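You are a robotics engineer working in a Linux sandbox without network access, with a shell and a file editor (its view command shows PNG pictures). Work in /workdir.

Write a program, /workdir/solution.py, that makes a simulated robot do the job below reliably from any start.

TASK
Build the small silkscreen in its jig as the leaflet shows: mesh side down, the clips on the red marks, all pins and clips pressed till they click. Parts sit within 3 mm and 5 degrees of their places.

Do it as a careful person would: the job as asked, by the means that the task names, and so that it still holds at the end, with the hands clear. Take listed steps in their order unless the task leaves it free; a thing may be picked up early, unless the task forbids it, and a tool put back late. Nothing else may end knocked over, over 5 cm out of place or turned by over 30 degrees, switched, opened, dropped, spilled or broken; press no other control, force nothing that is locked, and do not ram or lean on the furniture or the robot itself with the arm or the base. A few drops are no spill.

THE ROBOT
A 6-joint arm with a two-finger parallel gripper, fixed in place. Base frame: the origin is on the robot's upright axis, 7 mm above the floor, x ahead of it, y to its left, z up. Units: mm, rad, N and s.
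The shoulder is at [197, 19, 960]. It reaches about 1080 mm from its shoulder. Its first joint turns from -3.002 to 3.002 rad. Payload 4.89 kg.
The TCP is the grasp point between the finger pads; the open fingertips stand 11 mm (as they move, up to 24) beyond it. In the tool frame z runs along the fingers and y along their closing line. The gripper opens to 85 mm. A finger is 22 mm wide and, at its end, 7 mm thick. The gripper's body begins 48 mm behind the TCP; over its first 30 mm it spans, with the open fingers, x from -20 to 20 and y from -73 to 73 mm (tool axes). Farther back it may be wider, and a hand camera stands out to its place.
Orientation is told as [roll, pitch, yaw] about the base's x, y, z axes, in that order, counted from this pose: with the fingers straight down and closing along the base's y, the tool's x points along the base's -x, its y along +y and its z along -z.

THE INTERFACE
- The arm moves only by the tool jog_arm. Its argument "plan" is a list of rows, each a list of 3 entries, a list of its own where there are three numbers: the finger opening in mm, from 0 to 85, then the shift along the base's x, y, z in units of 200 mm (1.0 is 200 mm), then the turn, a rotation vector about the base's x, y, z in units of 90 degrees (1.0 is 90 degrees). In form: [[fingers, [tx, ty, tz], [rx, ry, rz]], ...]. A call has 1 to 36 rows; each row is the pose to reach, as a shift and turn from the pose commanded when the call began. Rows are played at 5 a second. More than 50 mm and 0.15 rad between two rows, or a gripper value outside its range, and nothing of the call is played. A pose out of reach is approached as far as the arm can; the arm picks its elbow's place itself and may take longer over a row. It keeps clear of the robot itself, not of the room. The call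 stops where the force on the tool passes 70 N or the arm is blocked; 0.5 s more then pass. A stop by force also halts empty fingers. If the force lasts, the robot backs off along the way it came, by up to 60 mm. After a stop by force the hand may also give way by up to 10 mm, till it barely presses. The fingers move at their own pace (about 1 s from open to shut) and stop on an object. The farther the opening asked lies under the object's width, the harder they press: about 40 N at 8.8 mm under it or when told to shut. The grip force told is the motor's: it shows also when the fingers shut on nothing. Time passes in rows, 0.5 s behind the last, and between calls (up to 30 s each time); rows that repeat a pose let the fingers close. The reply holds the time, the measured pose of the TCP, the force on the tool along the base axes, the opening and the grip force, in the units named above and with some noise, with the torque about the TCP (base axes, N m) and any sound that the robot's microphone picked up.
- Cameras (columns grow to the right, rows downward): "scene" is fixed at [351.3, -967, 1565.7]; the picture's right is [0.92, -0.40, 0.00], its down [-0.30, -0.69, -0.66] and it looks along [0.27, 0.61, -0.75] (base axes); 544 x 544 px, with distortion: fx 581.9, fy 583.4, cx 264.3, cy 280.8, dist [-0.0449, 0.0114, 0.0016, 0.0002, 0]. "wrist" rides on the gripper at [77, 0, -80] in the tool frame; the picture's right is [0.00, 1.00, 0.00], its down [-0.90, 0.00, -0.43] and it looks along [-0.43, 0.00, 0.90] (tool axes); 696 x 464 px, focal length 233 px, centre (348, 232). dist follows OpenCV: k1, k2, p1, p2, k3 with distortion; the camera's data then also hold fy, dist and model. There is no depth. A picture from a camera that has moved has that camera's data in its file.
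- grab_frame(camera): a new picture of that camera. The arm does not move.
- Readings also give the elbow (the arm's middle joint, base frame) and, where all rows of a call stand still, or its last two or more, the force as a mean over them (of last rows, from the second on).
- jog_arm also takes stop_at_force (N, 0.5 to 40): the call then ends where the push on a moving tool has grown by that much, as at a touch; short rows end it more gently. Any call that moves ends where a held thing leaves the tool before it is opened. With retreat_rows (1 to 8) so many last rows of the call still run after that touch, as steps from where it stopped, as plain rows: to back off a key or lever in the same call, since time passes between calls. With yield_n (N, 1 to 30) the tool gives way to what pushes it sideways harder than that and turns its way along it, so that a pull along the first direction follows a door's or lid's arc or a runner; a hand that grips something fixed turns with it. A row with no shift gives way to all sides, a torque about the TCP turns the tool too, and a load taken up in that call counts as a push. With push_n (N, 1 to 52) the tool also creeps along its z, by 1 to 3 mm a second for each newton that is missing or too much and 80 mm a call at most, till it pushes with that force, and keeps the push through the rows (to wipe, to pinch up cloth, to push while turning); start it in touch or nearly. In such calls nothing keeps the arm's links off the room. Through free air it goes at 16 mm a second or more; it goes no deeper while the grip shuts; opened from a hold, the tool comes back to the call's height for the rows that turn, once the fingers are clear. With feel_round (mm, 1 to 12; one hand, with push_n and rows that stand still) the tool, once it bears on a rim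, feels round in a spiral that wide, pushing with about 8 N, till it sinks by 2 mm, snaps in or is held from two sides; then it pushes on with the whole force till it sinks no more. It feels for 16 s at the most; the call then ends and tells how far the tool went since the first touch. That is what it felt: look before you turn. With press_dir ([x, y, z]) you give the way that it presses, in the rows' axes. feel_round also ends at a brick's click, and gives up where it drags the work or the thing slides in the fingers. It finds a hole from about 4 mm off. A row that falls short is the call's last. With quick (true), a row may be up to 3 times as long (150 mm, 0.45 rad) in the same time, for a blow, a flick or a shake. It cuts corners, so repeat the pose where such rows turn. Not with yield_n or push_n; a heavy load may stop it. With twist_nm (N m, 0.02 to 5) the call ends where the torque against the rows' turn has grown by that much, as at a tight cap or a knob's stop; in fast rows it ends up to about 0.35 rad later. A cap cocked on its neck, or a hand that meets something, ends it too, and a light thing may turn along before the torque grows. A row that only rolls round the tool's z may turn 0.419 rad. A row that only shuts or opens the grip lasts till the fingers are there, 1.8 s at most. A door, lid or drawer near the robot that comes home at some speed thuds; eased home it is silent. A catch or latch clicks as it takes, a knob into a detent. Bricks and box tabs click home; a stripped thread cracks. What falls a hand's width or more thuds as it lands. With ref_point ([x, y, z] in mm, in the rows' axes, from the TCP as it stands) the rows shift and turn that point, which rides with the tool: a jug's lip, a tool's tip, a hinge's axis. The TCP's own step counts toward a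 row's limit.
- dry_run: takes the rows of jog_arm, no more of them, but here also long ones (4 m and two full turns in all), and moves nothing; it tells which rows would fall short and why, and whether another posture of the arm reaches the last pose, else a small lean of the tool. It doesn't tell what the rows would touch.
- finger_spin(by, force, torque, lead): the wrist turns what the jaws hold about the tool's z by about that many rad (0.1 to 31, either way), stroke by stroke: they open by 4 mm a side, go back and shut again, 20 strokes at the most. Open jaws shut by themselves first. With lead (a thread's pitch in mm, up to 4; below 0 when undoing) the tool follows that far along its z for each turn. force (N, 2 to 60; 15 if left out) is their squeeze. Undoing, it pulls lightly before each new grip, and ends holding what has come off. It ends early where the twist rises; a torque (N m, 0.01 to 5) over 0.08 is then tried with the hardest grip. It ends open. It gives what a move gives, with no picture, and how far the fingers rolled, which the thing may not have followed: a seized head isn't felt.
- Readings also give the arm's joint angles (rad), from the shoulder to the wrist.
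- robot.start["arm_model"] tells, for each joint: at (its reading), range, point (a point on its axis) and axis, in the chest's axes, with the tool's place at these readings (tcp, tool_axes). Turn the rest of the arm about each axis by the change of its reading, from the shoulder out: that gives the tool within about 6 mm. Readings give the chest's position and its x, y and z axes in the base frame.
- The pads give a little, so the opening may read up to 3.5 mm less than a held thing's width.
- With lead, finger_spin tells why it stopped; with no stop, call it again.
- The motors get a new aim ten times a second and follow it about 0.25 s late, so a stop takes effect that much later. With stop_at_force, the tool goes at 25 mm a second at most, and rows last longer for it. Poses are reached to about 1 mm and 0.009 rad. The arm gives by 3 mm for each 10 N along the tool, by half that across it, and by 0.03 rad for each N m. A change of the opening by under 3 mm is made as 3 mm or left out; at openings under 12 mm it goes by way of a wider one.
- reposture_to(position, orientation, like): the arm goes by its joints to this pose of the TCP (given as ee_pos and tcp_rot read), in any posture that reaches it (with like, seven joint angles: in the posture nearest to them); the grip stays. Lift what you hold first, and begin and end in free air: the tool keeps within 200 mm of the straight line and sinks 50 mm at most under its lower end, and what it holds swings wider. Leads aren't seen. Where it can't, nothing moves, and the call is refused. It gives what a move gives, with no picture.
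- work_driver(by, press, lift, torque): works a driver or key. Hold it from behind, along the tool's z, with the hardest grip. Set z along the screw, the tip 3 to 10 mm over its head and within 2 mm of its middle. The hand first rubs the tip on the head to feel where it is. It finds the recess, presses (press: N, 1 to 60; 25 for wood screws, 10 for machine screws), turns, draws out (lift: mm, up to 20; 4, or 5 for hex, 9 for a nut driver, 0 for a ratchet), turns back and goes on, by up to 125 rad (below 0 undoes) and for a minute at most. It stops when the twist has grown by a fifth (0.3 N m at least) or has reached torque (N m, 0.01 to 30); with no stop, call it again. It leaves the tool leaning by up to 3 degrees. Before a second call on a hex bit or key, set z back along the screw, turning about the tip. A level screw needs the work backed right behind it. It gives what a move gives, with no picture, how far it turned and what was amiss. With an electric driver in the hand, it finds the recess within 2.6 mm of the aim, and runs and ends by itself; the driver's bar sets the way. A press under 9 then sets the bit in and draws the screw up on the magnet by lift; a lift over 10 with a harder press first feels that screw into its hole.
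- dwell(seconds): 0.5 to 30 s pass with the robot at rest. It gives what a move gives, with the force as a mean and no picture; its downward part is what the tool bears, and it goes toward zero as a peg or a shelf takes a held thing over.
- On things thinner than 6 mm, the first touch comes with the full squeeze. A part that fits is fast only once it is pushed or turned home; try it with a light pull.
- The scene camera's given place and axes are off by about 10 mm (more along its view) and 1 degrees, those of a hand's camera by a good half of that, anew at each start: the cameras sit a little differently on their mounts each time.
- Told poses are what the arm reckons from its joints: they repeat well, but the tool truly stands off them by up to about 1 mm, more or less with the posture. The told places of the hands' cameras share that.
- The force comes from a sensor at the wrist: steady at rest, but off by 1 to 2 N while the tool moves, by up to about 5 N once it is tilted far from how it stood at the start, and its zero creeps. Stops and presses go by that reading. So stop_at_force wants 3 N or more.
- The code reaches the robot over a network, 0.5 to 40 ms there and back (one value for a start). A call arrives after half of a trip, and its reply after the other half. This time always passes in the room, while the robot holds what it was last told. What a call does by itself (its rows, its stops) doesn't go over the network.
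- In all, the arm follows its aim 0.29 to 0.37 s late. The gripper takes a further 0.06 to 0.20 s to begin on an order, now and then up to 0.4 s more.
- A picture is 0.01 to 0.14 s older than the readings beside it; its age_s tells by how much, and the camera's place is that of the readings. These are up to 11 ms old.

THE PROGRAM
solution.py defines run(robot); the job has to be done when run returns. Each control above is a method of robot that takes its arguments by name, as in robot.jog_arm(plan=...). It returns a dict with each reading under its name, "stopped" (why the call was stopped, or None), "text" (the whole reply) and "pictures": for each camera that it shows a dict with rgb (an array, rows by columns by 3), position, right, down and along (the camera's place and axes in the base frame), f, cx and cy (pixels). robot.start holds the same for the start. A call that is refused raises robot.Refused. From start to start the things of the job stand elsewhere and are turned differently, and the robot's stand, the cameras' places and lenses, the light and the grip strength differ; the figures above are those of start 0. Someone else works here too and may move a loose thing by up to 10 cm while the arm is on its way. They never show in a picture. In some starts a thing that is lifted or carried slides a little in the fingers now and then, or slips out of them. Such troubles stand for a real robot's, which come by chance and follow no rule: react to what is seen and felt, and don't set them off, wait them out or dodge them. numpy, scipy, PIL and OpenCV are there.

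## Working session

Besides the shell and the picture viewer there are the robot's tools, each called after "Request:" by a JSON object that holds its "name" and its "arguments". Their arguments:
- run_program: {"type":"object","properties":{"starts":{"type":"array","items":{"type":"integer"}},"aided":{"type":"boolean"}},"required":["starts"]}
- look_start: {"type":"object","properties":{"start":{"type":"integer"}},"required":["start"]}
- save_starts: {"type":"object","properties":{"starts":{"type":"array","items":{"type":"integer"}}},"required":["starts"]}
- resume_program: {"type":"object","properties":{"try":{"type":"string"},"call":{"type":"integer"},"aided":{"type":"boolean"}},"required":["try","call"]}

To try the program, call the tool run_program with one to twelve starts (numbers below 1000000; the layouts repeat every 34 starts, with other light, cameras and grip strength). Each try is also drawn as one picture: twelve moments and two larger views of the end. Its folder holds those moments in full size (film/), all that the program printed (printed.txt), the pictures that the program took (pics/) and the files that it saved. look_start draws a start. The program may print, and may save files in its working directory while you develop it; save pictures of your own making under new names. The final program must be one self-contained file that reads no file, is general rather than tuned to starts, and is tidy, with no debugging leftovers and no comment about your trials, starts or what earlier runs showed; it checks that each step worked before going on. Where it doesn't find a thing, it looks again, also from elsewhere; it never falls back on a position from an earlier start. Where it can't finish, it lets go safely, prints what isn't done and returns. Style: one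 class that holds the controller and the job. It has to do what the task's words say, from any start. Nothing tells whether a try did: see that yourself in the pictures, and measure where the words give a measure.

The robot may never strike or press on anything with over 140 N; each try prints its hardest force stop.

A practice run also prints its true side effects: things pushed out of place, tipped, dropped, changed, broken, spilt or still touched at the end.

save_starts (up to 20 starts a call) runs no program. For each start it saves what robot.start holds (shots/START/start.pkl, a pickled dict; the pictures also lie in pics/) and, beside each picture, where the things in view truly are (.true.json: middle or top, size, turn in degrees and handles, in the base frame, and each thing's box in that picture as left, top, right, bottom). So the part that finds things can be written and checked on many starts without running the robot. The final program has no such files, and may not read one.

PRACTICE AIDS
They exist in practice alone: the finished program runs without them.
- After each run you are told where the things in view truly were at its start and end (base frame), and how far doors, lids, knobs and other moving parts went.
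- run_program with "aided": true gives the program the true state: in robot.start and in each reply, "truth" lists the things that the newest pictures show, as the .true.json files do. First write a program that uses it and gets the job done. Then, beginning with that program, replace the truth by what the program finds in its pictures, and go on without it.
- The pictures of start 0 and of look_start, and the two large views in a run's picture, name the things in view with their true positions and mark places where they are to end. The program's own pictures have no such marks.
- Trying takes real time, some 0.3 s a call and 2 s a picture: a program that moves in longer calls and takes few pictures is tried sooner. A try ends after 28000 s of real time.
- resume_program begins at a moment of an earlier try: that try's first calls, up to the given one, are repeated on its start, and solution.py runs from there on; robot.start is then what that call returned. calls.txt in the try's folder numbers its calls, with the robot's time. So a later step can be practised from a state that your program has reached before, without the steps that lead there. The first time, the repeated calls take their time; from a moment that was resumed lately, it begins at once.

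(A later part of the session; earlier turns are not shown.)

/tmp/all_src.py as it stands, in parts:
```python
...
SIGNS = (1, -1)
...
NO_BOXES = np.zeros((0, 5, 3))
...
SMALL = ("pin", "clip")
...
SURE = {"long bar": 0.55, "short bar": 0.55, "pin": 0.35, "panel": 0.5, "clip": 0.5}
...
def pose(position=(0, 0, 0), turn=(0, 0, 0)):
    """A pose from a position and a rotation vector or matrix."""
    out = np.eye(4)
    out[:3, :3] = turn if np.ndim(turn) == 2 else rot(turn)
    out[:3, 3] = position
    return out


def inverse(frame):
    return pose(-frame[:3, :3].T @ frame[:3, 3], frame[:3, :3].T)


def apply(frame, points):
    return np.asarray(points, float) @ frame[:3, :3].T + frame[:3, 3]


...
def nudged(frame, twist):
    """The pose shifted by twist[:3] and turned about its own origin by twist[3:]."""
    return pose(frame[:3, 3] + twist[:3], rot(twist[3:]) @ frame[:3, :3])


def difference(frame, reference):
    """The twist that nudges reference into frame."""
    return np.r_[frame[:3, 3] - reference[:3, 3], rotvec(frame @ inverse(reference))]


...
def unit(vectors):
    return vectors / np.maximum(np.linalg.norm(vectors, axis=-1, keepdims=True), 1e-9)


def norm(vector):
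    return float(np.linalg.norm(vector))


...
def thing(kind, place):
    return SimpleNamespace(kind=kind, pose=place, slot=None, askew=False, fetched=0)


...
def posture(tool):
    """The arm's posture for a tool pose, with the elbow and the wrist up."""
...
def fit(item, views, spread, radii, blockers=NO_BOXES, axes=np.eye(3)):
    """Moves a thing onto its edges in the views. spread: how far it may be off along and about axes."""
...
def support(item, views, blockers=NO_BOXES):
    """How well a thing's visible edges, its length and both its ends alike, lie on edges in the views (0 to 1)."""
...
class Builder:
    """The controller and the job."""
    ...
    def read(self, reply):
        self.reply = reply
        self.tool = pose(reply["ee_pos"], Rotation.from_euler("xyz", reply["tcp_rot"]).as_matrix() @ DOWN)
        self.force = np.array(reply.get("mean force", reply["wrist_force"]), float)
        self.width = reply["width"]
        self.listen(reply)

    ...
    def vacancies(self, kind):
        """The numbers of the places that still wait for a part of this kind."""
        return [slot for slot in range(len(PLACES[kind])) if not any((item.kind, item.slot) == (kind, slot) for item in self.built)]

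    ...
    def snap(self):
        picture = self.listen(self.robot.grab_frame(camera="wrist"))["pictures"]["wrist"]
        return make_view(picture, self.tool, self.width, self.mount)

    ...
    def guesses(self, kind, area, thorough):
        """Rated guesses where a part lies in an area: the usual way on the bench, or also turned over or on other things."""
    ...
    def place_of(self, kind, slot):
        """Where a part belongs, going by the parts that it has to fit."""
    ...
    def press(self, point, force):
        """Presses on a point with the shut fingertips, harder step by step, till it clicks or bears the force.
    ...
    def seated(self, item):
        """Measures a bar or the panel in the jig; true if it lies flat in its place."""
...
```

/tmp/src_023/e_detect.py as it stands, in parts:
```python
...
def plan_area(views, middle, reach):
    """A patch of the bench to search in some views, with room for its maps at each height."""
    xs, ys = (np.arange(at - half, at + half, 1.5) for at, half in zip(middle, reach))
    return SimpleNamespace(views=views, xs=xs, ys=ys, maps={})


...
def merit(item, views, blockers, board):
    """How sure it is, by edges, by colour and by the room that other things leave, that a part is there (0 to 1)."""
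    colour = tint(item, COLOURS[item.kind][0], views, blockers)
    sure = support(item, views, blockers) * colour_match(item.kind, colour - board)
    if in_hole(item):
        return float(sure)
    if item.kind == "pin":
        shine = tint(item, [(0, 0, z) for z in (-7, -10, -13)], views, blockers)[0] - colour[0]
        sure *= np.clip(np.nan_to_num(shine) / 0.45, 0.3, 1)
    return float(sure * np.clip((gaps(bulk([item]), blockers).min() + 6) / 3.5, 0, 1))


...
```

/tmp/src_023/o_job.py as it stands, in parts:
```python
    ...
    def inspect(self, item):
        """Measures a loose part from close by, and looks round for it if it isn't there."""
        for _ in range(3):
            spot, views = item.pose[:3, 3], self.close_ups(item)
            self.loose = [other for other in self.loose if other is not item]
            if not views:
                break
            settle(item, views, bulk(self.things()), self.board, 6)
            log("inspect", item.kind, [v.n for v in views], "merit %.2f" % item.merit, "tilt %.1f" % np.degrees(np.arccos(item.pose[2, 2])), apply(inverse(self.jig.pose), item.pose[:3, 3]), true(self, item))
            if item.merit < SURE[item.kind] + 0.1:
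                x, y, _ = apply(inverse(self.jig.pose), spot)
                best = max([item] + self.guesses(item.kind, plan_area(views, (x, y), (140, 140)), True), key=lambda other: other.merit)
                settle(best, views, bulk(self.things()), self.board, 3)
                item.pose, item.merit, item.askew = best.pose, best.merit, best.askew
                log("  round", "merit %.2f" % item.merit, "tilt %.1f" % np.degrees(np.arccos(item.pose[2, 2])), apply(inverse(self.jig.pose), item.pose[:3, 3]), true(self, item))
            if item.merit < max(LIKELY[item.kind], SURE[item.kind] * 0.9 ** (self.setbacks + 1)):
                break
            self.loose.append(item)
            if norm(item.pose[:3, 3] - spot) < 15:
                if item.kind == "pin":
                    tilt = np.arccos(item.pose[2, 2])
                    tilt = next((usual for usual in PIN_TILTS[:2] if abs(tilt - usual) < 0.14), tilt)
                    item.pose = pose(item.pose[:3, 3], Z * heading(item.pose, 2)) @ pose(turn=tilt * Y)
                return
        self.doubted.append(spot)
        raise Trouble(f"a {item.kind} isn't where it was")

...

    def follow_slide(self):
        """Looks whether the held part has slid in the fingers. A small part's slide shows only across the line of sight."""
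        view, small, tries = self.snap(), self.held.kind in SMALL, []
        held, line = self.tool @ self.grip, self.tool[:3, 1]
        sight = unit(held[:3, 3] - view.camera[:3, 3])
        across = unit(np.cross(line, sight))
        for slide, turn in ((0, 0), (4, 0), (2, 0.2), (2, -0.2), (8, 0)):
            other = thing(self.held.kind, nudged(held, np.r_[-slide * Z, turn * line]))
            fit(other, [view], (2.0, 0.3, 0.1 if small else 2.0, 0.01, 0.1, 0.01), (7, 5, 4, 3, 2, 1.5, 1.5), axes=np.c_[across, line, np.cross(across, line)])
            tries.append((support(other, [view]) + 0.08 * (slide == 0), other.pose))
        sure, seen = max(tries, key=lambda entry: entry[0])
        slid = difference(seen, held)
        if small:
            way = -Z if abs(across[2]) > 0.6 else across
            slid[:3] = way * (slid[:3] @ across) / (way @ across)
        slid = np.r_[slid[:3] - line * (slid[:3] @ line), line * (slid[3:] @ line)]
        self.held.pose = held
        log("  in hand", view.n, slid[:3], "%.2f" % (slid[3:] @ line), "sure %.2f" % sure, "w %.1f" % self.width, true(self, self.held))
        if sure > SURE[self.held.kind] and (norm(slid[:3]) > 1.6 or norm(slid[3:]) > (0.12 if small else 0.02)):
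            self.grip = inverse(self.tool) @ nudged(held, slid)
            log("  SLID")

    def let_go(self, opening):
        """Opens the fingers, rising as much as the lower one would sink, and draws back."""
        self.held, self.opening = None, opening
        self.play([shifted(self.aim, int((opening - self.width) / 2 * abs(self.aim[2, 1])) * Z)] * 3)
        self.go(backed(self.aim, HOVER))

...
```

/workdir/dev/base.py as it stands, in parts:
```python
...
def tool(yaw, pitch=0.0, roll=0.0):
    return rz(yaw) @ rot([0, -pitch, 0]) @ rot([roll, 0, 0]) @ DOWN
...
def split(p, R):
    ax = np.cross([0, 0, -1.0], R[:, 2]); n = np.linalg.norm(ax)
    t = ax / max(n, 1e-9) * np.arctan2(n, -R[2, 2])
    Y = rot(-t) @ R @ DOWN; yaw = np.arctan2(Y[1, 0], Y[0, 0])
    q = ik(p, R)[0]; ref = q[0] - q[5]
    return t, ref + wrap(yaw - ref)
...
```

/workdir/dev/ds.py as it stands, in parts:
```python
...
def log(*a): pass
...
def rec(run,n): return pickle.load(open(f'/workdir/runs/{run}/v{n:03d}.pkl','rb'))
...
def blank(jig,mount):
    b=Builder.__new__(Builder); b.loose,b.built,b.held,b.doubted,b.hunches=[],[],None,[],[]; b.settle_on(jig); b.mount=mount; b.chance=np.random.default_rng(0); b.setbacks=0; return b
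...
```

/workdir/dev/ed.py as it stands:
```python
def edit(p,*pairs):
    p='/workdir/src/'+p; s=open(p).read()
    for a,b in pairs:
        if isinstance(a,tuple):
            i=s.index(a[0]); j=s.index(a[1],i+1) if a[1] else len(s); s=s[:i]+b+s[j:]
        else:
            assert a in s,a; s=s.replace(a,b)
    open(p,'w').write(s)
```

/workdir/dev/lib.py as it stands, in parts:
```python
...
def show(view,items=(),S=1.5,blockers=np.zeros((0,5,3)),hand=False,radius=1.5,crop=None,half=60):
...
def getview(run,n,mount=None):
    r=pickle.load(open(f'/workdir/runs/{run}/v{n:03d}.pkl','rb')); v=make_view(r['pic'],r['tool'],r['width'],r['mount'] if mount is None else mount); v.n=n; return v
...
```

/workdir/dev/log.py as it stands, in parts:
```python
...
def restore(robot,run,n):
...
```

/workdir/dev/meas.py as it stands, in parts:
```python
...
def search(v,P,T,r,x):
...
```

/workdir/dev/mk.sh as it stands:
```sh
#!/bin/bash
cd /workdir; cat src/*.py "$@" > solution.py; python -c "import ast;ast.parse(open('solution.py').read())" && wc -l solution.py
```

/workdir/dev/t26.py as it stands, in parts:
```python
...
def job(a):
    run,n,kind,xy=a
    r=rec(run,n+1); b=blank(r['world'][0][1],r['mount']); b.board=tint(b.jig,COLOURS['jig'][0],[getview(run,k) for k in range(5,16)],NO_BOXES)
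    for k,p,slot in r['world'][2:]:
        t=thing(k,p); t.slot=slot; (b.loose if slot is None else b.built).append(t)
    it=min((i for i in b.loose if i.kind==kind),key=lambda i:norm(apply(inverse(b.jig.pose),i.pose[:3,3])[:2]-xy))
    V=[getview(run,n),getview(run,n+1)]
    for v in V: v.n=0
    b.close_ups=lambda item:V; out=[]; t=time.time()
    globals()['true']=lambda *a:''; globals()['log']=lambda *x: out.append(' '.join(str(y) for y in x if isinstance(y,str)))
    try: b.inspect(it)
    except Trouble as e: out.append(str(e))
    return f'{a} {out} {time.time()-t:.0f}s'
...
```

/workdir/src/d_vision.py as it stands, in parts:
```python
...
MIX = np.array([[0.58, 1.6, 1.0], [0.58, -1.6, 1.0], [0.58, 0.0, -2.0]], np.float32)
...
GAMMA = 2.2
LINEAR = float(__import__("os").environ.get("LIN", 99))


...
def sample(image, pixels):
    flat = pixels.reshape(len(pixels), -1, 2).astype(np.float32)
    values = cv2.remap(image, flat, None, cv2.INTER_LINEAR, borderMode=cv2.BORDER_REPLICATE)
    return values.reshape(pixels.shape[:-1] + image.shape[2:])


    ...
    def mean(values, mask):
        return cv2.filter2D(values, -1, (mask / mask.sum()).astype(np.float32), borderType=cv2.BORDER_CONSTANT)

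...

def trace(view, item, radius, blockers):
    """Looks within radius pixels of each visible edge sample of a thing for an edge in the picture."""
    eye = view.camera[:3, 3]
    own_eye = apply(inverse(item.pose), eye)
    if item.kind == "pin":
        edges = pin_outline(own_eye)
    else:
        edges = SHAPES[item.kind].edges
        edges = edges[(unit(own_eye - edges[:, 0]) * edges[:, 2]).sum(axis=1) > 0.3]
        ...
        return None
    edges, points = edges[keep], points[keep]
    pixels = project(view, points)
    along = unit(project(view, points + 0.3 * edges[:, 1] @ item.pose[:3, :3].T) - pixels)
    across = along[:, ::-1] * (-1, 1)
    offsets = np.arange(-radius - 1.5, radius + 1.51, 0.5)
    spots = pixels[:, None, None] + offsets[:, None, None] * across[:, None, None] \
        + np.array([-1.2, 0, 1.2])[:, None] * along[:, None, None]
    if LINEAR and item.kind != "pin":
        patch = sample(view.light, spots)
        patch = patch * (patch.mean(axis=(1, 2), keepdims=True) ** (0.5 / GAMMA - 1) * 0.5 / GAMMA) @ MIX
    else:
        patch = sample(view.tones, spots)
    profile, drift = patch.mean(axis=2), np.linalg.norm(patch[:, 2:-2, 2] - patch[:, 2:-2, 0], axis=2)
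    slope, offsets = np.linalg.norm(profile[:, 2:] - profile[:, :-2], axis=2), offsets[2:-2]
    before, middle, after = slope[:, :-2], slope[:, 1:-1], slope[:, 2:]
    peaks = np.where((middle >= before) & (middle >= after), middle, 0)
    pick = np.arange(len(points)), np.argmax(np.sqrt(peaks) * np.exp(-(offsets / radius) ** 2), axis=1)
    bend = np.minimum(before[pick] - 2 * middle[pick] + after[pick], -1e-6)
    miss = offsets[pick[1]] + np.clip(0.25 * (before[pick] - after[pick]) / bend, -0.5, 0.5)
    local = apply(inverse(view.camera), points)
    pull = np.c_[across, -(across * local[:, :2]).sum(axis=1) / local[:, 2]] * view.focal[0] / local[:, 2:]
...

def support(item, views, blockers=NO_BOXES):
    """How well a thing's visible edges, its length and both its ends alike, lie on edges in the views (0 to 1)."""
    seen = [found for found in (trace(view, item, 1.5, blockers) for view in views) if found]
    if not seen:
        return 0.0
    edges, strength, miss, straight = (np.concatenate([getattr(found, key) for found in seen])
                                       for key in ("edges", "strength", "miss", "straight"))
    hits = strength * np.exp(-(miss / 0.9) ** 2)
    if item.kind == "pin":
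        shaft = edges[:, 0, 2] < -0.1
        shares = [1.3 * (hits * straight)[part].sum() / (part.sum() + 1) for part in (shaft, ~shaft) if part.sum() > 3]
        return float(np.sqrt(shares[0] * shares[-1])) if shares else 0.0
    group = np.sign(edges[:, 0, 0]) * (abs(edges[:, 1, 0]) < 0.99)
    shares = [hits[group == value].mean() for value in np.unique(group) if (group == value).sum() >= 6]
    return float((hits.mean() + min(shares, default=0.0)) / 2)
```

View /workdir/view/a.png

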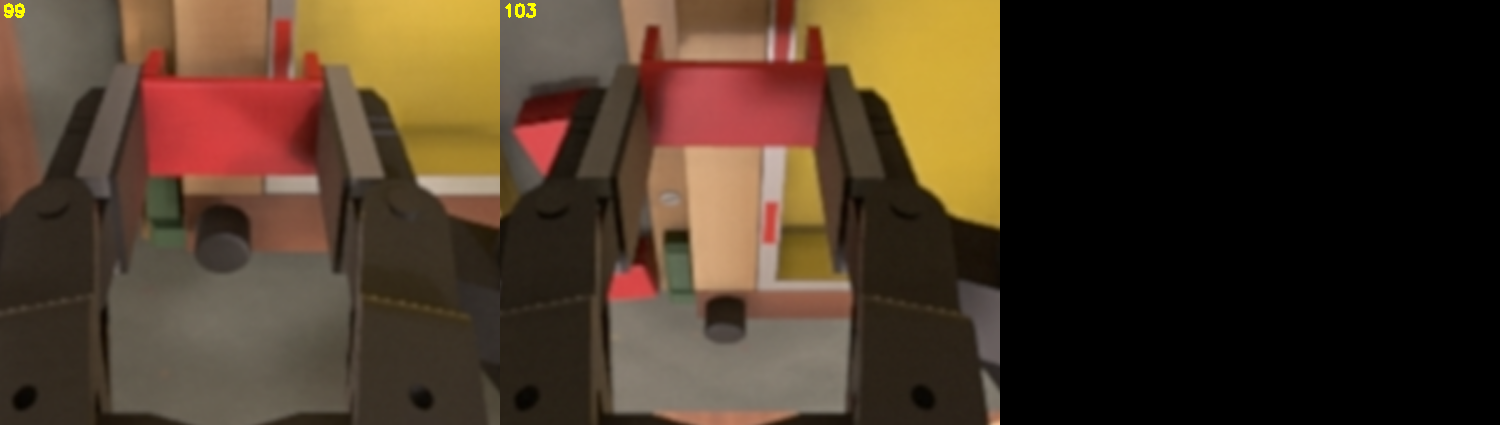

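```bash
cd /workdir && cat > dev/t32.py <<'EOF'
exec(open('/workdir/dev/ds.py').read())
def cases():
    out=[]
    for f in sorted(glob.glob('/workdir/runs/02[02-9]_*/log.txt')):
        for l in open(f):
            m=re.search(r'in hand (\d+) .* T \[(.*)\] tilt (\d+)/(\d+)',l)
            if m: out.append((f.split('/')[-2],int(m[1]),np.array(m[2].split(),float),int(m[3])-int(m[4])))
    return out
def job(c):
    run,n,T,dt=c; r=rec(run,n); kind=r['held']
    if kind not in SMALL: return None
    view=getview(run,n); held=r['tool']@r['grip']; line=r['tool'][:3,1]
    across=unit(np.cross(line,unit(held[:3,3]-view.camera[:3,3]))); res=[]
    for sp,starts in ((0.01,((0,0),(4,0),(8,0))),(0.1,((0,0),(2,.25),(2,-.25)))):
        tries=[]
        for slide,turn in starts:
            o=thing(kind,nudged(held,np.r_[-slide*Z,turn*line]))
            fit(o,[view],(2,.3,.1,.01,sp,.01),(7,5,4,3,2,1.5,1.5),axes=np.c_[across,line,np.cross(across,line)])
            d=difference(o.pose,held); tries.append((support(o,[view]),d[:3]@across,d[3:]@line))
        res+=list(max(tries))
    return run,n,kind,T@across,dt,res,support(thing(kind,held),[view])
with Pool(2) as p: R=[r for r in p.map(job,cases()) if r]
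pickle.dump(R,open('/tmp/R.pkl','wb'))
for k in SMALL:
    S=[r for r in R if r[2]==k]; print(k,len(S),'shift err',np.percentile([abs(r[5][1]-r[3]) for r in S],[50,90,99,100]))
    for r in S:
        if abs(r[4])>4 or (abs(r[5][5])>0.12 and r[5][3]>r[5][0]+0.03) or abs(r[5][1])>1.3 or abs(r[3])>2: print('  ',r[0],r[1],'true %.1f %d'%(r[3],r[4]),'nom %.2f'%r[6],'shift %.2f %.1f'%tuple(r[5][:2]),'turn %.2f %.1f %.2f'%tuple(r[5][3:]))
EOF
python dev/t32.py
```

```text
multiprocessing.pool.RemoteTraceback: 
"""
Traceback (most recent call last):
  File "/workdir/dev/t32.py", line 10, in job
    run,n,T,dt=c; r=rec(run,n); kind=r['held']
                    ~~~^^^^^^^
  File "<string>", line 7, in rec
FileNotFoundError: [Errno 2] No such file or directory: '/workdir/runs/020_start3/v259.pkl'
"""

The above exception was the direct cause of the following exception:

Traceback (most recent call last):
  File "/workdir/dev/t32.py", line 22, in <module>
    with Pool(2) as p: R=[r for r in p.map(job,cases()) if r]
                                     ~~~~~^^^^^^^^^^^^^
FileNotFoundError: [Errno 2] No such file or directory: '/workdir/runs/020_start3/v259.pkl'
```

```bash
cd /workdir && sed -i "s|if m: out|if m and os.path.exists(f[:-7]+'v%03d.pkl'%int(m[1])): out|" dev/t32.py && python dev/t32.py; df -h /workdir | tail -1
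```

```text
pin 171 shift err [0.413 1.229 2.693 7.463]
   020_start0 131 true 0.4 0 nom 0.53 shift 0.52 -0.2 turn 1.08 0.2 0.16
   022_start1 55 true 0.9 16 nom 0.14 shift 0.50 -1.1 turn 0.78 1.6 0.43
   022_start10 43 true 1.0 0 nom 0.27 shift 0.54 -0.6 turn 0.83 -0.4 0.22
   022_start11 47 true 1.4 1 nom 0.64 shift 0.68 0.2 turn 0.73 0.9 0.12
   022_start12 43 true -0.2 0 nom 0.39 shift 0.54 -1.3 turn 0.72 -1.0 0.08
   022_start17 43 true 0.4 6 nom 0.14 shift 0.31 -0.1 turn 0.31 1.7 0.33
   022_start4 51 true -0.7 7 nom 0.32 shift 0.58 -0.8 turn 0.66 -0.8 -0.05
   022_start6 84 true 2.0 0 nom 0.12 shift 0.73 2.5 turn 0.88 2.3 0.05
   023_start52 43 true 0.0 3 nom 0.35 shift 0.49 -0.7 turn 0.60 0.1 0.13
   023_start52 51 true 0.4 1 nom 0.54 shift 0.48 -0.9 turn 0.68 -0.4 0.14
   023_start52 55 true 2.0 3 nom 0.56 shift 1.04 -0.4 turn 1.08 -0.6 -0.03
   023_start53 43 true 0.4 1 nom 0.43 shift 0.48 -0.3 turn 0.64 0.8 -0.13
   023_start53 58 true 0.6 1 nom 0.28 shift 0.42 -0.7 turn 0.47 1.0 -0.17
   023_start54 77 true 0.0 0 nom 0.00 shift 0.00 7.5 turn 0.00 2.8 -0.23
   023_start54 81 true 2.8 16 nom 0.38 shift 0.69 -0.5 turn 0.83 1.8 0.34
   023_start55 43 true -0.9 0 nom 0.51 shift 0.71 -0.3 turn 0.82 -0.3 -0.14
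   023_start56 46 true -0.1 1 nom 0.45 shift 0.46 -0.8 turn 0.66 0.6 -0.15
   023_start56 50 true 0.7 0 nom 0.39 shift 0.51 1.3 turn 0.56 2.1 -0.13
   023_start56 76 true 1.4 2 nom 0.35 shift 0.47 1.8 turn 0.54 2.4 -0.16
   023_start58 51 true -0.2 3 nom 0.51 shift 0.47 0.0 turn 0.73 0.0 0.30
   023_start60 43 true -1.4 15 nom 0.55 shift 0.67 0.4 turn 0.70 0.2 0.26
   023_start60 59 true 1.5 2 nom 0.40 shift 0.64 1.6 turn 0.76 1.6 0.12
   023_start64 43 true -0.1 0 nom 0.24 shift 0.46 0.8 turn 0.53 1.2 -0.14
   023_start64 47 true 0.8 0 nom 0.41 shift 0.57 1.3 turn 0.62 1.5 -0.24
   023_start64 51 true 1.9 0 nom 0.04 shift 0.54 1.5 turn 0.56 2.1 0.10
   023_start64 101 true -0.4 15 nom 0.42 shift 0.56 0.3 turn 0.57 0.3 0.02
clip 119 shift err [0.459 1.289 2.186 7.133]
   020_start15 118 true 0.3 0 nom 0.38 shift 0.46 1.5 turn 0.65 0.1 -0.06
   020_start15 126 true 0.4 0 nom 0.31 shift 0.57 0.4 turn 0.88 -0.5 -0.33
   020_start15 130 true 2.2 1 nom 0.15 shift 0.51 1.9 turn 0.58 1.8 -0.05
   020_start15 134 true 0.8 1 nom 0.51 shift 0.79 0.6 turn 0.85 -1.9 -0.43
   020_start16 91 true -0.0 1 nom 0.35 shift 0.54 0.4 turn 0.63 -1.4 -0.39
   020_start2 87 true 0.6 1 nom 0.40 shift 0.62 -0.4 turn 0.74 -2.4 -0.37
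   020_start2 91 true -0.2 0 nom 0.40 shift 0.53 1.4 turn 0.83 0.3 -0.06
   020_start28 104 true 0.2 0 nom 0.36 shift 0.68 0.3 turn 0.80 -1.4 -0.25
   020_start28 108 true 0.4 0 nom 0.46 shift 0.63 0.1 turn 0.77 0.7 0.19
   022_start1 81 true 0.4 0 nom 0.40 shift 0.45 0.9 turn 0.71 -1.4 -0.28
   022_start10 85 true 0.6 1 nom 0.47 shift 0.50 -0.2 turn 0.83 -0.8 -0.35
   022_start14 105 true 0.6 0 nom 0.21 shift 0.50 7.7 turn 0.97 0.5 -0.33
   022_start14 109 true 2.0 1 nom 0.28 shift 0.76 0.5 turn 0.77 0.5 -0.00
   022_start17 77 true 0.7 1 nom 0.39 shift 0.53 1.7 turn 0.77 0.2 -0.08
   022_start3 99 true 2.0 1 nom 0.16 shift 0.70 1.4 turn 0.71 1.3 -0.07
   022_start3 103 true 1.3 1 nom 0.50 shift 0.45 1.6 turn 0.69 -0.0 -0.07
   022_start4 81 true -0.2 1 nom 0.46 shift 0.47 1.5 turn 0.70 0.2 -0.06
   023_start52 141 true -1.3 1 nom 0.32 shift 0.47 0.3 turn 0.77 -1.8 -0.43
   023_start52 168 true -0.6 1 nom 0.32 shift 0.56 0.6 turn 0.96 -0.5 -0.34
   023_start53 112 true -0.5 1 nom 0.23 shift 0.47 0.3 turn 0.67 -2.2 -0.49
   023_start55 110 true 0.9 0 nom 0.43 shift 0.54 1.3 turn 0.78 0.4 -0.05
   023_start56 106 true -0.3 1 nom 0.37 shift 0.63 -0.5 turn 0.93 -1.3 -0.38
   023_start60 92 true 0.1 1 nom 0.70 shift 0.76 -0.2 turn 0.87 -1.9 -0.13
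   023_start64 138 true -0.5 3 nom 0.41 shift 0.46 -0.0 turn 0.86 -2.3 -0.34
   023_start65 86 true 1.3 1 nom 0.54 shift 0.57 1.5 turn 0.78 -0.0 -0.08
/dev/vda        252G  9.3G   72G  12% /
```

```bash
cd /workdir && for c in "022_start12 60" "023_start52 43" "023_start56 76" "023_start58 51" "023_start64 43" "023_start60 43" "023_start64 101" "022_start1 55" "023_start54 81"; do set -- $c; echo "== $c"; grep -B3 -A9 "in hand $2 " runs/$1/log.txt | awk '/inspect/&&NR>4{exit} {print}' | grep -v hover | sed 's/  */ /g' | cut -c1-100; done
```

```text
== 022_start12 60
 431 way cost 3.0 slot 0 lean 48/28 cam high 32 32
 445 shut short 0.3 15.5 42.5
 453 in hand 60 [-0. -0. -0.34] 0.14 sure 0.62 w 15.5 T [-0.7 0.5 0.1] tilt 2/0
 453 SLID
 459 yield 8 [0.76 0.29 4.21] False
 461 yield 14 [0.36 0.19 0.21] False
 461 put (0, 0) short 0.2 [0. 2.9 8.6]
 474 press 19 N touch 6.8 end [-0.62 0.54 -0.6 ] snap
 482 sits [61, 62] [ 0.35 70.26 -0.13] [ 0.04 0.04 -0.3 -0.3 ] support 0.81
 490 sits [63, 64] [ 0.28 -68.42 -0.09] [-1.2 -1.2 1.02 1.02] support 0.93
 499 sits [65, 66] [94.03 0.11 -0.01] [ 0.28 0.28 -0.3 -0.3 ] support 0.84
 507 sits [67, 68] [-93.95 0.65 -0.07] [ 0.03 0.03 -0.18 -0.18] support 0.81
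== 023_start52 43
 245 way cost 2.3 slot 3 lean 48/28 cam high 32 32
 256 shut short -0.6 16.0 44.1
 263 in hand 43 [-0. -0. -0.12] 0.12 sure 0.62 w 16.0 T [-1.7 -1.7 -0.1] tilt 3/0
 263 SLID
 266 put (0, 0) short 10.5 [ 0.2 -0.6 2.5]
 272 yield 8 [ 0.1 -0.44 1.42] True
 272 put (1, 0) short 1.4 [ 0.3 -0.7 2.3]
 286 press 18 N touch 7.9 end [ 0.6 -0.49 -0.4 ] snap
== 023_start56 76
 454 way cost 3.1 slot 2 lean 48/28 cam high 32 32
 469 shut short 0.2 15.7 41.9
 478 in hand 76 [-0. 0. -2.62] -0.15 sure 0.54 w 15.7 T [ 0.9 1.1 -0.9] tilt 2/0
 478 SLID
 482 yield 8 [ 0.09 -0.36 8.91] True
 482 put (0, 0) short 8.9 [ 0.1 0.2 -0.5]
 488 yield 8 [ 0.17 -0.36 9.31] True
 488 put (1, 0) short 9.3 [ 0.1 0. -1.3]
 494 yield 8 [-0.4 -0.57 4.31] True
 496 yield 14 [-0.3 -0.47 3.91] False
 498 yield 20 [-0.2 -0.07 1.81] False
 498 put (-1, 0) short 1.8 [-1.6 1. 5.9]
== 023_start58 51
 317 way cost 4.5 slot 0 lean 34/42 cam low 32 32
 326 shut short 0.2 15.9 44.4
 332 in hand 51 [0.01 0. 0. ] 0.29 sure 0.72 w 15.9 T [-0.1 -0.9 0.2] tilt 3/0
 332 SLID
 337 yield 8 [-0.44 -0.21 9.88] True
 337 put (0, 0) short 9.9 [ 0.2 0.6 -0.8]
 343 yield 8 [0.37 0.98 5.08] True
 345 yield 14 [0.07 0.78 4.98] False
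 348 yield 20 [-0.53 0.48 4.78] False
 348 put (1, 0) short 4.8 [4.6 3.9 7.8]
 360 EVENT stopped in row 5: the force on the tool passed its limit at 70 N (the readings are from a
 360 press 1 N touch 4.0 end [-1.33 -0.92 -3.2 ] snap
== 023_start64 43
 282 way cost 2.1 slot 3 lean 48/28 cam high 32 32
 298 shut short -0.8 15.7 36.4
 304 in hand 43 [ 0. 0. -1.28] -0.14 sure 0.53 w 15.7 T [-0.4 0.2 0.3] tilt 0/0
 304 SLID
 308 yield 8 [-0.25 -0.43 9.63] True
 308 put (0, 0) short 9.6 [1.1 0.7 1.3]
 314 yield 8 [ 0.23 -0.36 9.83] True
 314 put (1, 0) short 9.8 [0.8 0.7 1.6]
 320 yield 8 [0.17 0.2 0.73] False
 320 put (-1, 0) short 0.7 [ 3.3 -0.4 1.2]
 331 press 12 N touch 7.1 end [-0.04 0.24 -0.1 ] snap
== 023_start60 43
 243 way cost 6.3 slot None lean 0/0 cam high 32 32
 258 shut short -0.2 15.5 41.3
 266 in hand 43 [ 0.3 0.09 -0.22] 0.04 sure 0.78 w 15.5 T [ 0.1 -0.2 2.5] tilt 91/76
 269 put (0, 0) short -1.4 [ 0.9 -0.2 0.1]
== 023_start64 101
 645 way cost 5.7 slot None lean 0/0 cam high 32 32
 659 shut short -0.3 15.7 36.3
 668 in hand 101 [ 0.26 0.07 -0.19] 0.02 sure 0.65 w 15.7 T [0.6 0.9 1.9] tilt 91/76
 671 put (0, 0) short -0.4 [0.6 0.1 0.1]
== 022_start1 55
 366 way cost 2.2 slot 2 lean 48/28 cam high 32 32
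 380 shut short -0.3 15.6 41.0
 389 in hand 55 [ 0. 0. -0.81] 0.30 sure 0.91 w 15.6 T [-1.4 1.5 -0. ] tilt 16/0
 389 SLID
 394 yield 8 [-0.29 -0.62 3.02] True
 396 yield 14 [-0.29 -0.82 1.22] False
 396 put (0, 0) short 1.2 [0.9 0.4 3.2]
 410 press 23 N touch 6.0 end [ 0.33 0.32 -0.7 ] snap
== 023_start54 81
 437 way cost 2.2 slot 1 lean 48/28 cam high 32 32
 453 shut short 0.3 15.6 36.3
 462 in hand 81 [ 0. -0. -2.] 0.33 sure 0.84 w 15.6 T [-1.2 -1.5 -2.1] tilt 16/0
 462 SLID
 468 yield 8 [0.13 0.27 0.78] False
 468 put (0, 0) short 0.8 [ 2.2 -4.2 3.6]
 481 press 20 N touch 7.3 end [ 0.67 0.36 -0. ] snap
```

```bash
cd /workdir && python - <<'EOF'
exec(open('/workdir/dev/ed.py').read())
edit('d_vision.py',
('LINEAR = float(__import__("os").environ.get("LIN", 99))\n',''),
(('    if LINEAR and item.kind','    profile, drift'),'''    patch = sample(view.tones, spots) if item.kind == "pin" else true_tones(view, spots)
'''),
('def trace(view','''def true_tones(view, patches):
    """The tones of small patches, kept linear in the light within each so that blur doesn't shift an edge."""
    light = sample(view.light, patches)
    return light * (light.mean(axis=(1, 2), keepdims=True) ** (0.5 / GAMMA - 1) * 0.5 / GAMMA) @ MIX


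def trace(view'''))
edit('o_job.py',
(('    def follow_slide','    def let_go'),'''    def follow_slide(self):
        """Looks whether the held part has slid in the fingers.

        A small part's slide shows only across the line of sight, and its turn only if it is a pin's and large.
        """
        view, kind, tries = self.snap(), self.held.kind, []
        held, line = self.tool @ self.grip, self.tool[:3, 1]
        across = unit(np.cross(line, held[:3, 3] - view.camera[:3, 3]))
        spread = (2.0, 0.3, 0.1 if kind in SMALL else 2.0, 0.01, 0.04 if kind == "clip" else 0.1, 0.01)
        for slide, turn in [(0, 0), (4, 0), (8, 0)] + [(2, s * 0.2) for s in SIGNS if kind != "clip"]:
            other = thing(kind, nudged(held, np.r_[-slide * Z, turn * line]))
            fit(other, [view], spread, (7, 5, 4, 3, 2, 1.5, 1.5), axes=np.c_[across, line, np.cross(across, line)])
            slid = difference(other.pose, held)
            tries.append((support(other, [view]) + 0.08 - 0.015 * norm(slid[:3]), slid))
        sure, slid = max(tries, key=lambda entry: entry[0])
        shift, turn = slid[:3], slid[3:] @ line
        if kind in SMALL:
            way = -Z if abs(across[2]) > 0.6 else across
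            shift, turn = way * (shift @ across) / (way @ across), turn * (kind == "pin" and abs(turn) > 0.24)
        shift = shift - line * (shift @ line)
        self.held.pose = held
        log("  in hand", view.n, shift, "%.2f" % turn, "sure %.2f" % sure, "w %.1f" % self.width, true(self, self.held))
        if sure > SURE[kind] and shift[2] < 1 and (norm(shift) > 1.6 or abs(turn) > 0.02):
            self.grip = inverse(self.tool) @ nudged(held, np.r_[shift, turn * line])
            log("  SLID")

'''))
EOF
cat > dev/t33.py <<'EOF'
exec(open('/workdir/dev/t32.py').read().split('def job')[0])
def true(*a): return ''
def job(c):
    run,n,T,dt=c; r=rec(run,n); b=blank(r['world'][0][1],r['mount']); b.tool,b.grip,b.width=r['tool'],r['grip'],r['width']; b.held=thing(r['held'],None)
    b.snap=lambda:getview(run,n); b.follow_slide(); d=difference(b.tool@b.grip,b.tool@r['grip'])
    return run,n,r['held'],T,dt,d
with Pool(2) as p: R=p.map(job,cases())
print(len(R))
for run,n,k,T,dt,d in R:
    if norm(d)>0.01 or norm(T)>3 or abs(dt)>8: print(run,n,k,'true',T,dt,'est',d[:3].round(1),'%.0f'%np.degrees(norm(d[3:])))
EOF
python dev/t33.py
```

```text
440
020_start15 61 long bar true [-0.4 -0.5 -2.3] 0 est [ 0.  -0.5 -2.1] 0
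020_start15 130 clip true [-0.2  0.  -3.8] 1 est [-0.   1.4 -1. ] 0
020_start28 91 panel true [-0.3  0.3 -6.4] 2 est [-0.   0.2 -4.4] 0
022_start1 55 pin true [-1.4  1.5 -0. ] 16 est [ 0.   0.  -0.8] 17
022_start11 25 long bar true [-0.  -0.5 -4.2] 1 est [-0.  -0.2 -3.4] 0
022_start14 43 long bar true [-0.5  0.4 -3.9] 0 est [-0.  -0.5 -3.2] 0
022_start3 99 clip true [ 0.1  1.3 -1.7] 1 est [-0.   1.5 -1.1] 0
022_start6 19 long bar true [-0.3  0.  -2.6] 0 est [ 0. -0. -3.] 0
022_start6 84 pin true [-0.2  0.4 -2.1] 0 est [-0.  -0.  -2.5] 0
023_start52 55 pin true [-1.9 -0.8  2.6] 3 est [0. 0. 0.] 0
023_start54 81 pin true [-1.2 -1.5 -2.1] 16 est [ 0. -0. -2.] 19
023_start56 19 long bar true [ 0.1  0.3 -2. ] 0 est [ 0.2  0.2 -1.9] 0
023_start58 19 long bar true [ 0.4  0.3 -1.8] 1 est [ 0.7  0.1 -1.9] 0
023_start58 51 pin true [-0.1 -0.9  0.2] 3 est [0. 0. 0.] 17
023_start59 70 panel true [ 0.5  0.4 -4.9] 2 est [-0.   0.3 -4.4] 0
023_start60 43 pin true [ 0.1 -0.2  2.5] 15 est [0. 0. 0.] 0
023_start60 59 pin true [-1.  -0.2 -1.3] 2 est [-0.  -0.  -1.7] 0
023_start64 19 long bar true [ 0.2  0.7 -2.4] 0 est [-0.  -0.2 -2.8] 0
023_start64 25 long bar true [ 0.7  1.8 -2.3] 0 est [ 0.1  1.  -3.1] 0
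023_start64 31 short bar true [-0.1 -0.3 -1.7] 1 est [-0.4  0.  -3.4] 1
023_start64 47 pin true [ 0.9  0.2 -0.3] 0 est [ 0.   0.  -1.9] 0
023_start64 51 pin true [ 0.5  0.1 -2. ] 0 est [-0.   0.  -2.2] 0
023_start64 101 pin true [0.6 0.9 1.9] 15 est [0. 0. 0.] 0
```

```bash
cd /workdir && python - <<'EOF'
exec(open('/workdir/dev/ed.py').read())
edit('d_vision.py',
('''def support(item, views, blockers=NO_BOXES):
    """How well a thing's visible edges, its length and both its ends alike, lie on edges in the views (0 to 1)."""
''','''def support(item, views, blockers=NO_BOXES, unseen=1.0):
    """How well a thing's visible edges, its length and both its ends alike, lie on edges in the views (0 to 1).

    unseen is what an end counts for that doesn't show.
    """
'''),
(('    shares = [hits[group == value]',None),'''    shares = [hits[group == value].mean() if (group == value).sum() >= 6 else unseen for value in (-1, 0, 1)]
    return float((hits.mean() + min(shares) * (len(hits) > 15)) / 2)
'''))
edit('e_detect.py',('sure = support(item, views, blockers) *','sure = support(item, views, blockers, 0.0) *'))
edit('o_job.py',
('''                best = max([item] + self.guesses(item.kind, plan_area(views, (x, y), (140, 140)), True), key=lambda other: other.merit)
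''','''                others = self.guesses(item.kind, plan_area(views, (x, y), (140, 140)), True)
                best = max([item] + others, key=lambda other: other.merit - norm(other.pose[:3, 3] - spot) / 1500)
'''))
EOF
sed -i 's/    try: b.inspect(it)/    if os.environ.get("F"): SURE[kind]=0.9; b.setbacks=5\n    try: b.inspect(it)/' dev/t26.py
F=1 python dev/t26.py "[('023_start61',n,'long bar',(-217,7)) for n in (22,26,45,72)]"
for c in "53 470 520" "60 455 500" "60 655 830" "53 660 790" "64 440 560"; do set -- $c; echo "== $c"; X=yield dev/lg.sh 023_start$1 $2 $3; done
```

```text
('023_start61', 22, 'long bar', (-217, 7)) ['inspect long bar merit 0.90 tilt 0.7 ', '  round merit 0.90 tilt 0.0 '] 22s
('023_start61', 26, 'long bar', (-217, 7)) ['inspect long bar merit 0.89 tilt 0.4 ', '  round merit 0.90 tilt 0.3 '] 22s
('023_start61', 45, 'long bar', (-217, 7)) ['inspect long bar merit 0.83 tilt 0.2 ', '  round merit 0.83 tilt 0.1 '] 23s
('023_start61', 72, 'long bar', (-217, 7)) ['inspect long bar merit 0.89 tilt 0.5 ', '  round merit 0.89 tilt 0.3 '] 23s
== 53 470 520
 473 in hand 58 [-0. -0. 0.68] 0.03 sure 0.53 w 15.5 T [-0.7 -0.3 -0.5] tilt 1/0
 481 put (0, 0) short -0.9 [ 3.7 -2.3 5.5]
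 497 press 17 N touch 19.7 end [-4. 4.41 -0. ] snap
 502 TROUBLE stopped on the way None [ -5.01 -123.92 92.12]
== 60 455 500
 455 in hand 59 [-0. -0. -1.66] 0.08 sure 0.80 w 15.5 T [-1. -0.2 -1.3] tilt 2/0
 455 SLID
 464 put (0, 0) short -1.3 [ 2.9 -1.4 5.7]
 482 press 26 N touch 18.6 end [-4.28 1.43 -0.1 ] snap
 487 TROUBLE stopped on the way None [ -4. -124.06 88.22]
== 60 655 830
 655 inspect clip [89, 90] merit 0.68 tilt 0.9 [ 300.03 -196.28 -9.1 ] T [ 0. -0.8 0.3] tilt 0/1
 655 way cost 0.9 slot 2 lean 23/22 cam low 52 52
 657 hover 91 [-0.1 -0.15 0.04] support 0.86
 661 shut short -0.3 36.3 40.0
 666 in hand 92 [-0.01 0.16 0.04] -0.01 sure 0.95 w 36.3 T [-0.2 -0. -0.3] tilt 1/0
 669 put (0, 0) short 0.5 [ 0.6 -0.3 4.7]
 688 press 55 N touch 1.8 end [ 1.74 -0.69 -0.2 ]
 705 press 60 N touch 1.7 end [ 1.62 -1.19 -0.2 ]
 724 press 61 N touch 1.8 end [ 2.27 -0.58 -0.4 ]
 725 TROUBLE a clip doesn't sit in its place None [-40.93 73.2 67.82]
 754 found cl 0.65 cl 0.78 missing [] 93 107
 790 inspect clip [108, 109] merit 0.76 tilt 2.5 [-39.04 66.41 9.06] T [-0.4 -0.6 0.2] tilt 0/2
 790 way cost 1.3 slot 2 lean 12/11 cam high 52 52
 796 hover 110 [-0.18 0.19 -0.05] support 0.67
 801 shut short -0.1 36.8 41.5
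 808 in hand 111 [-0. -0. -0.44] 0.03 sure 0.67 w 36.8 T [-0.1 0.1 0.3] tilt 3/0
 812 put (0, 0) short 0.8 [ 0.6 -0.4 3.7]
 830 press 56 N touch 1.8 end [ 1.84 -1.09 -0.2 ] snap
== 53 660 790
 661 in hand 87 [-0. 0. -0.75] -0.02 sure 0.69 w 36.3 T [ 0.2 0.1 -1. ] tilt 0/0
 664 put (0, 0) short 0.7 [0.3 0.4 3.2]
 677 press 32 N touch 1.8 end [-0.13 -0.23 -0.1 ] snap
 688 inspect clip [88, 89] merit 0.45 tilt 0.9 [ 144.8 -133.04 -9.12] T [-1.1 -0.4 -0.5] tilt 0/1
 688 round merit 0.44 tilt 0.8 [ 41.31 -65.84 8.78] T [-0.4 0.4 -0.4] tilt 0/1
 688 TROUBLE a clip isn't where it was None [ 143.97 -116.42 60.72]
 723 found cl 0.73 cl 0.53 missing [] 90 104
 734 inspect clip [105, 106] merit 0.51 tilt 0.1 [ 298.91 -201.42 -8.89] T [-0.7 -0.7 -0.7] tilt 0/0
 734 round merit 0.51 tilt 0.2 [ 298.83 -201.41 -8.79] T [-0.7 -0.8 -0.8] tilt 0/0
 734 way cost 2.4 slot 2 lean 34/35 cam high 52 52
 739 hover 107 [ 0.3 -0.35 -0.16] support 0.63
 744 shut short 0.1 36.3 49.2
 748 in hand 108 [-0. 0. 1.43] -0.09 sure 0.73 w 36.3 T [-0.9 -0.3 -0.2] tilt 0/0
 752 put (0, 0) short 0.8 [ 0. -1.2 5.6]
 771 press 56 N touch 1.6 end [ 2.19 -1.71 -0. ]
 782 inspect clip [109, 110] merit 0.57 tilt 0.8 [ 144.68 -133.11 -8.82] T [-1. -0.5 -0.8] tilt 0/1
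 782 round merit 0.59 tilt 1.1 [ 144.7 -133.05 -8.89] T [-1. -0.5 -0.7] tilt 0/1
 782 way cost 0.7 slot 0 lean 11/10 cam high 52 52
== 64 440 560
 488 hole 0 [70, 71] merit 0.09 [ 3.73 -0.04 -3.19 -0.01 -0.05]
 496 hole 2 [72, 73] merit 0.03 [ 2.74 0.11 11.13 0.16 -0.03]
 496 found cl 0.61 cl 0.57 cl 0.55 cl 0.51 pi 0.47 pi 0.37 pa 0.62 missing [] 55 69
 511 inspect pin [74, 75] merit 0.59 tilt 90.4 [-241.07 24.06 -2.44] T [ 1.4 -0. 1.8] tilt 92/90
 511 way cost 5.0 slot 2 lean 48/44 cam high 32 32
 516 hover 76 [ 0.26 -0.4 -0.03] support 0.48
 520 shut short -0.1 15.7 37.5
 528 in hand 77 [-0. 0. -0.21] 0.03 sure 0.80 w 15.7 T [ 1.3 1.3 -0.3] tilt 2/0
 530 put (0, 0) short 11.4 [-0.9 1.6 1.2]
 534 put (1, 0) short 11.2 [-1.1 1.5 1.4]
 538 put (-1, 0) short 11.3 [-1.4 1.8 0.8]
 541 put (0, 1) short 11.5 [-0.8 1.5 1.1]
 549 put (0, -1) short 0.9 [-2.2 1.5 3.2]
```

```bash
cd /workdir && awk '{print}' runs/023_start60/calls.txt | sed -n '1,3p' | cut -c1-200; grep -n "t=4[5-8]\| 4[5-8][0-9]\.[0-9]" runs/023_start60/calls.txt | cut -c1-220 | head -30; ls runs/023_start60 | grep -v '^v[0-9]'; ls runs/023_start60/film
```

```text
1 6.5 s jog_arm
2 6.5 s grab_frame
3 12.2 s jog_arm
236:236 454.7 s jog_arm
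237:237 454.7 s grab_frame
238:238 455.9 s jog_arm
239:239 457.6 s jog_arm
240:240 460.5 s jog_arm
241:241 462.5 s jog_arm
242:242 464.2 s jog_arm
243:243 466.3 s jog_arm
244:244 467.4 s jog_arm
245:245 470.0 s jog_arm
246:246 471.1 s jog_arm
247:247 472.2 s jog_arm
248:248 473.9 s jog_arm
249:249 475.6 s jog_arm
250:250 477.4 s jog_arm
251:251 479.1 s jog_arm
252:252 480.8 s jog_arm
253:253 482.5 s jog_arm
254:254 483.5 s jog_arm
255:255 486.8 s jog_arm
256:256 489.0 s jog_arm
calls.txt
film
film.png
log.txt
pics
printed.txt
solution.py
00_0s.png
01_26s.png
02_78s.png
03_103s.png
04_156s.png
05_199s.png
06_289s.png
07_361s.png
08_499s.png
09_626s.png
10_826s.png
11_890s.png
```

```bash
cd /workdir && grep "way cost" runs/023_start60/log.txt | sed -n 9p; cat > dev/x9.py <<'EOF'

def run(robot):
    b=restore(robot,'023_start60',59); b.held=None; b.opening=b.width
    slot=b.vacancies('pin')[0]; it=thing('pin',b.place_of('pin',slot)); it.slot=slot; b.built.append(it)
    rd=Builder.read
    def read(self,r):
        rd(self,r); a=posture(self.tool); print('%.1f'%r['t'],apply(inverse(self.jig.pose),self.tool[:3,3]),np.round(r['joint angles'],2),'swing %.2f roll %.2f str %.0f'%(a.swing,a.roll,a.stretch),self.force,r['stopped'],[l[:200] for l in r['text'].split('\n') if ':' not in l[:18]])
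    Builder.read=read; b.read(robot.start); print(slot,apply(inverse(b.jig.pose),it.pose[:3,3]))
    b.press(apply(it.pose,(0,0,11)),55)
    try: b.seated(b.built[0])
    except Trouble as e: print(e); print(b.reply['text'])
EOF
dev/mk.sh dev/log.py dev/x9.py
```

```text
 428   way cost 3.0 slot 0 lean 48/28 cam high 32 32
1551 solution.py
```

Request:
{"name": "resume_program", "arguments": {"try": "023_start60", "call": 244}}

```text
start 60: the program ran to its end; ended at 487 s after 11 calls; force stops 0; side effects: none; picture: runs/024_start60/film.png
truly, at the start (base frame, mm): long frame bar middle [753.0, -300.0, 745.0], turned 8.0 degrees; short frame bar middle [520.0, -136.0, 745.0], turned 116.0 degrees; long frame bar middle [756.0, -244.0, 745.0], turned 4.0 degrees; short frame bar middle [600.0, -223.0, 745.0], turned -82.0 degrees; yellow mesh panel middle [811.0, -663.0, 746.0], turned 1.0 degrees; corner pin middle [549.0, -403.0, 742.0], turned 146.0 degrees; corner pin middle [867.0, -160.0, 743.0], turned 110.0 degrees; corner pin middle [550.0, -363.0, 742.0], turned 79.0 degrees; corner pin middle [623.0, -336.0, 742.0], turned -100.0 degrees; red frame clip middle [595.0, -757.0, 743.0], turned 74.0 degrees; red frame clip middle [635.0, -632.0, 743.0], turned 105.0 degrees; red frame clip middle [559.0, -542.0, 743.0], turned 1.0 degrees; red frame clip middle [600.0, -687.0, 743.0], turned -131.0 degrees
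truly, at the end (base frame, mm): long frame bar middle [837.0, -438.0, 755.0], turned 94.0 degrees; short frame bar middle [762.0, -349.0, 754.0], turned -176.0 degrees; long frame bar middle [700.0, -448.0, 755.0], turned -86.0 degrees; short frame bar middle [775.0, -537.0, 754.0], turned -176.0 degrees; yellow mesh panel middle [811.0, -663.0, 746.0], turned 1.0 degrees; corner pin middle [694.0, -355.0, 761.0], turned 136.0 degrees; corner pin middle [707.0, -542.0, 761.0], turned -138.0 degrees; corner pin middle [831.0, -344.0, 761.0], turned 64.0 degrees; corner pin middle [844.0, -532.0, 761.0], turned 151.0 degrees; red frame clip middle [595.0, -757.0, 743.0], turned 74.0 degrees; red frame clip middle [635.0, -632.0, 743.0], turned 105.0 degrees; red frame clip middle [559.0, -542.0, 743.0], turned 1.0 degrees; red frame clip middle [600.0, -687.0, 743.0], turned -131.0 degrees; silkscreen leaflet middle [1036.0, -424.0, 868.0], turned -75.0 degrees; worn rubber middle [807.0, -833.0, 740.0], turned 4.0 degrees
ing -0.75 roll 0.58 str 817 [ 0.36 -0.29 -0.67] None ["joints allow a turn about the tool's z of: [2.443, -3.491]"]
472.2 [90.68 64.53 74.12] [-0.74  1.43  0.    0.07  1.58  1.55  0.61] swing -0.74 roll 0.60 str 817 [ 0.4 -0.5  0.1] None ['out of reach, approached as far as the arm can: row 2 (row 2: joint 3 at its end (1 is at the shoulder); short by 4.0 mm and 0.035 rad)', "joints allow a turn about the tool's z of: [2.443, -3.665]"]
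473.9 [90.27 64.36 68.42] [-0.74  1.41  0.    0.11  1.61  1.55  0.6 ] swing -0.74 roll 0.60 str 816 [ 0.2 -0.3  0.1] None ["joints allow a turn about the tool's z of: [2.443, -3.665]"]
475.6 [90.26 64.26 62.22] [-0.74  1.41  0.    0.14  1.63  1.55  0.6 ] swing -0.74 roll 0.60 str 815 [ 0.6 -0.5  0.1] None ["joints allow a turn about the tool's z of: [2.443, -3.665]"]
477.4 [90.97 64.31 61.22] [-0.74  1.4   0.    0.15  1.64  1.55  0.6 ] swing -0.74 roll 0.60 str 815 [-0.6  0.2  7.1] None ["joints allow a turn about the tool's z of: [2.443, -3.665]"]
479.1 [91.28 64.49 60.22] [-0.74  1.4   0.    0.15  1.65  1.55  0.6 ] swing -0.74 roll 0.60 str 814 [-2.   1.9 14.4] None ["joints allow a turn about the tool's z of: [2.443, -3.665]"]
480.8 [91.01 64.81 58.72] [-0.74  1.4   0.    0.17  1.66  1.55  0.6 ] swing -0.74 roll 0.60 str 813 [-2.2  1.4 21.5] None ["joints allow a turn about the tool's z of: [2.443, -3.665]"]
482.5 [91.25 65.4  54.72] [-0.74  1.4   0.    0.18  1.67  1.55  0.6 ] swing -0.74 roll 0.61 str 813 [ 0.2  1.5 24. ] None ["joints allow a turn about the tool's z of: [2.443, -3.665]"]
483.4 [91.54 65.27 54.82] [-0.74  1.48  0.    0.02  1.57  1.55  0.63] swing -0.74 roll 0.63 str 816 [ 4.5 -2.6 15.4] None ['out of reach, approached as far as the arm can: row 1 (row 1: joint 3 at its end (1 is at the shoulder); short by 6.0 mm and 0.035 rad)', "joints allow a turn about the tool's z of: [2.269, -3.665]"]
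486.7 [  -3.93 -123.16   88.92] [-0.81  0.74  0.    1.38  2.14  1.64  2.13] swing -0.81 roll 2.13 str 631 [ 1.3  0.1 -0.2] None ["joints allow a turn about the tool's z of: [0.873, -5.061]"]
stopped on the way
t: 486.7
ee_pos: [646.1, -447.9, 833.4]
tcp_rot: [0.063, -0.045, -2.943]
wrist_force: [1.3, 0.1, -0.2]
moment: [-0.01, 0.18, -0.01]
width: 85.3
gripper_force: 0.0
joint angles: [-0.812, 0.738, 0.0, 1.377, 2.143, 1.642, 2.129]
elbow: [262.0, -201.8, 1274.0]
joints allow a turn about the tool's z of: [0.873, -5.061]
chest position: [-0.2, -0.1, 960.0]
chest axes: [[1.0, 0.0, 0.0], [0.0, 1.0, 0.0], [0.0, 0.0, 1.0]]
```

```bash
cd /workdir && python - <<'EOF'
import glob,re
for f in sorted(glob.glob('runs/02[0-3]_*/log.txt')):
    kind=None;o=[];slot=None
    for l in open(f):
        if ' inspect ' in l: kind=l.split()[2]
        m=re.search(r'slot (\w+)',l)
        if m: slot=m[1]
        m=re.search(r'press (-?\d+) N touch (\S+)',l)
        if m and kind=='clip': o.append(f"s{slot}:{m[1]}/{m[2]}{'' if 'snap' in l else '!'}")
    if o: print(f.split('/')[1],*o)
EOF
```

```text
020_start0 s0:54/2.1 s2:31/2.1 s1:22/1.9 s3:36/2.2
020_start15 s1:22/1.7 s3:35/1.9 s0:57/1.8! s0:56/2.0 s2:32/1.9
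020_start16 s0:40/1.9 s2:32/2.0 s1:32/1.9 s3:36/2.0
020_start2 s0:56/1.7 s2:19/1.7 s1:23/1.8 s3:34/1.9
020_start28 s1:31/1.9 s3:22/1.9 s2:49/1.7 s0:20/1.6
021_start5 s1:34/1.8 s3:23/1.9 s2:21/1.8
021_start7 s0:31/2.0 s2:20/2.0 s1:26/1.8
022_start1 s1:24/1.8 s3:35/1.9 s2:43/1.7 s0:29/1.5
022_start10 s0:56/1.9! s0:54/1.6 s2:30/1.7 s3:33/1.9 s1:30/1.7
022_start11 s1:42/1.5 s3:32/1.3 s2:18/1.4 s0:37/1.5
022_start12 s3:34/1.8 s1:33/2.1 s2:19/1.9 s0:20/2.0
022_start13 s0:57/1.8! s0:62/2.0 s2:24/1.7 s3:37/1.8 s1:23/1.8
022_start14 s2:48/1.8 s0:18/2.2 s1:30/2.0 s3:33/1.9
022_start17 s1:30/2.1 s3:22/2.1 s2:18/2.1 s0:28/2.0
022_start3 s3:21/1.6 s1:31/1.8 s2:30/1.7 s0:29/1.4
022_start4 s0:39/1.9 s2:30/2.0 s1:31/1.9 s3:22/2.0
022_start6 s2:20/1.8 s3:24/1.9 s1:24/1.9 s0:19/1.9
022_start9 s0:27/1.7 s2:20/1.8 s1:31/1.9 s3:21/1.9
023_start52 s2:55/1.6 s3:32/1.8 s1:31/1.6 s0:27/1.5
023_start53 s1:29/1.7 s3:32/1.8 s2:56/1.6! s0:37/1.9
023_start54 s1:21/2.1 s3:22/2.0 s2:30/2.0 s0:20/2.0
023_start55 s0:52/1.9 s2:31/1.8 s1:31/1.8 s3:35/2.0
023_start56 s0:53/1.8 s3:35/1.8 s2:29/1.9 s1:34/1.9
023_start57 s0:50/1.8 s2:33/1.8 s1:23/1.9 s3:24/1.9
023_start58 s0:55/1.8! s0:55/1.7 s2:23/1.8 s1:36/1.9 s3:23/2.0
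023_start59 s0:54/1.6 s2:33/1.7 s1:22/1.7 s3:23/1.8
023_start60 s3:21/1.7 s1:21/1.8 s2:55/1.8! s2:60/1.7! s2:61/1.8! s2:56/1.8 s0:36/1.5
023_start64 s0:59/2.2! s0:43/1.9 s2:21/1.8 s3:37/2.2 s1:35/2.0
023_start65 s2:21/1.7 s0:31/1.8 s1:23/1.9 s3:24/1.6
```

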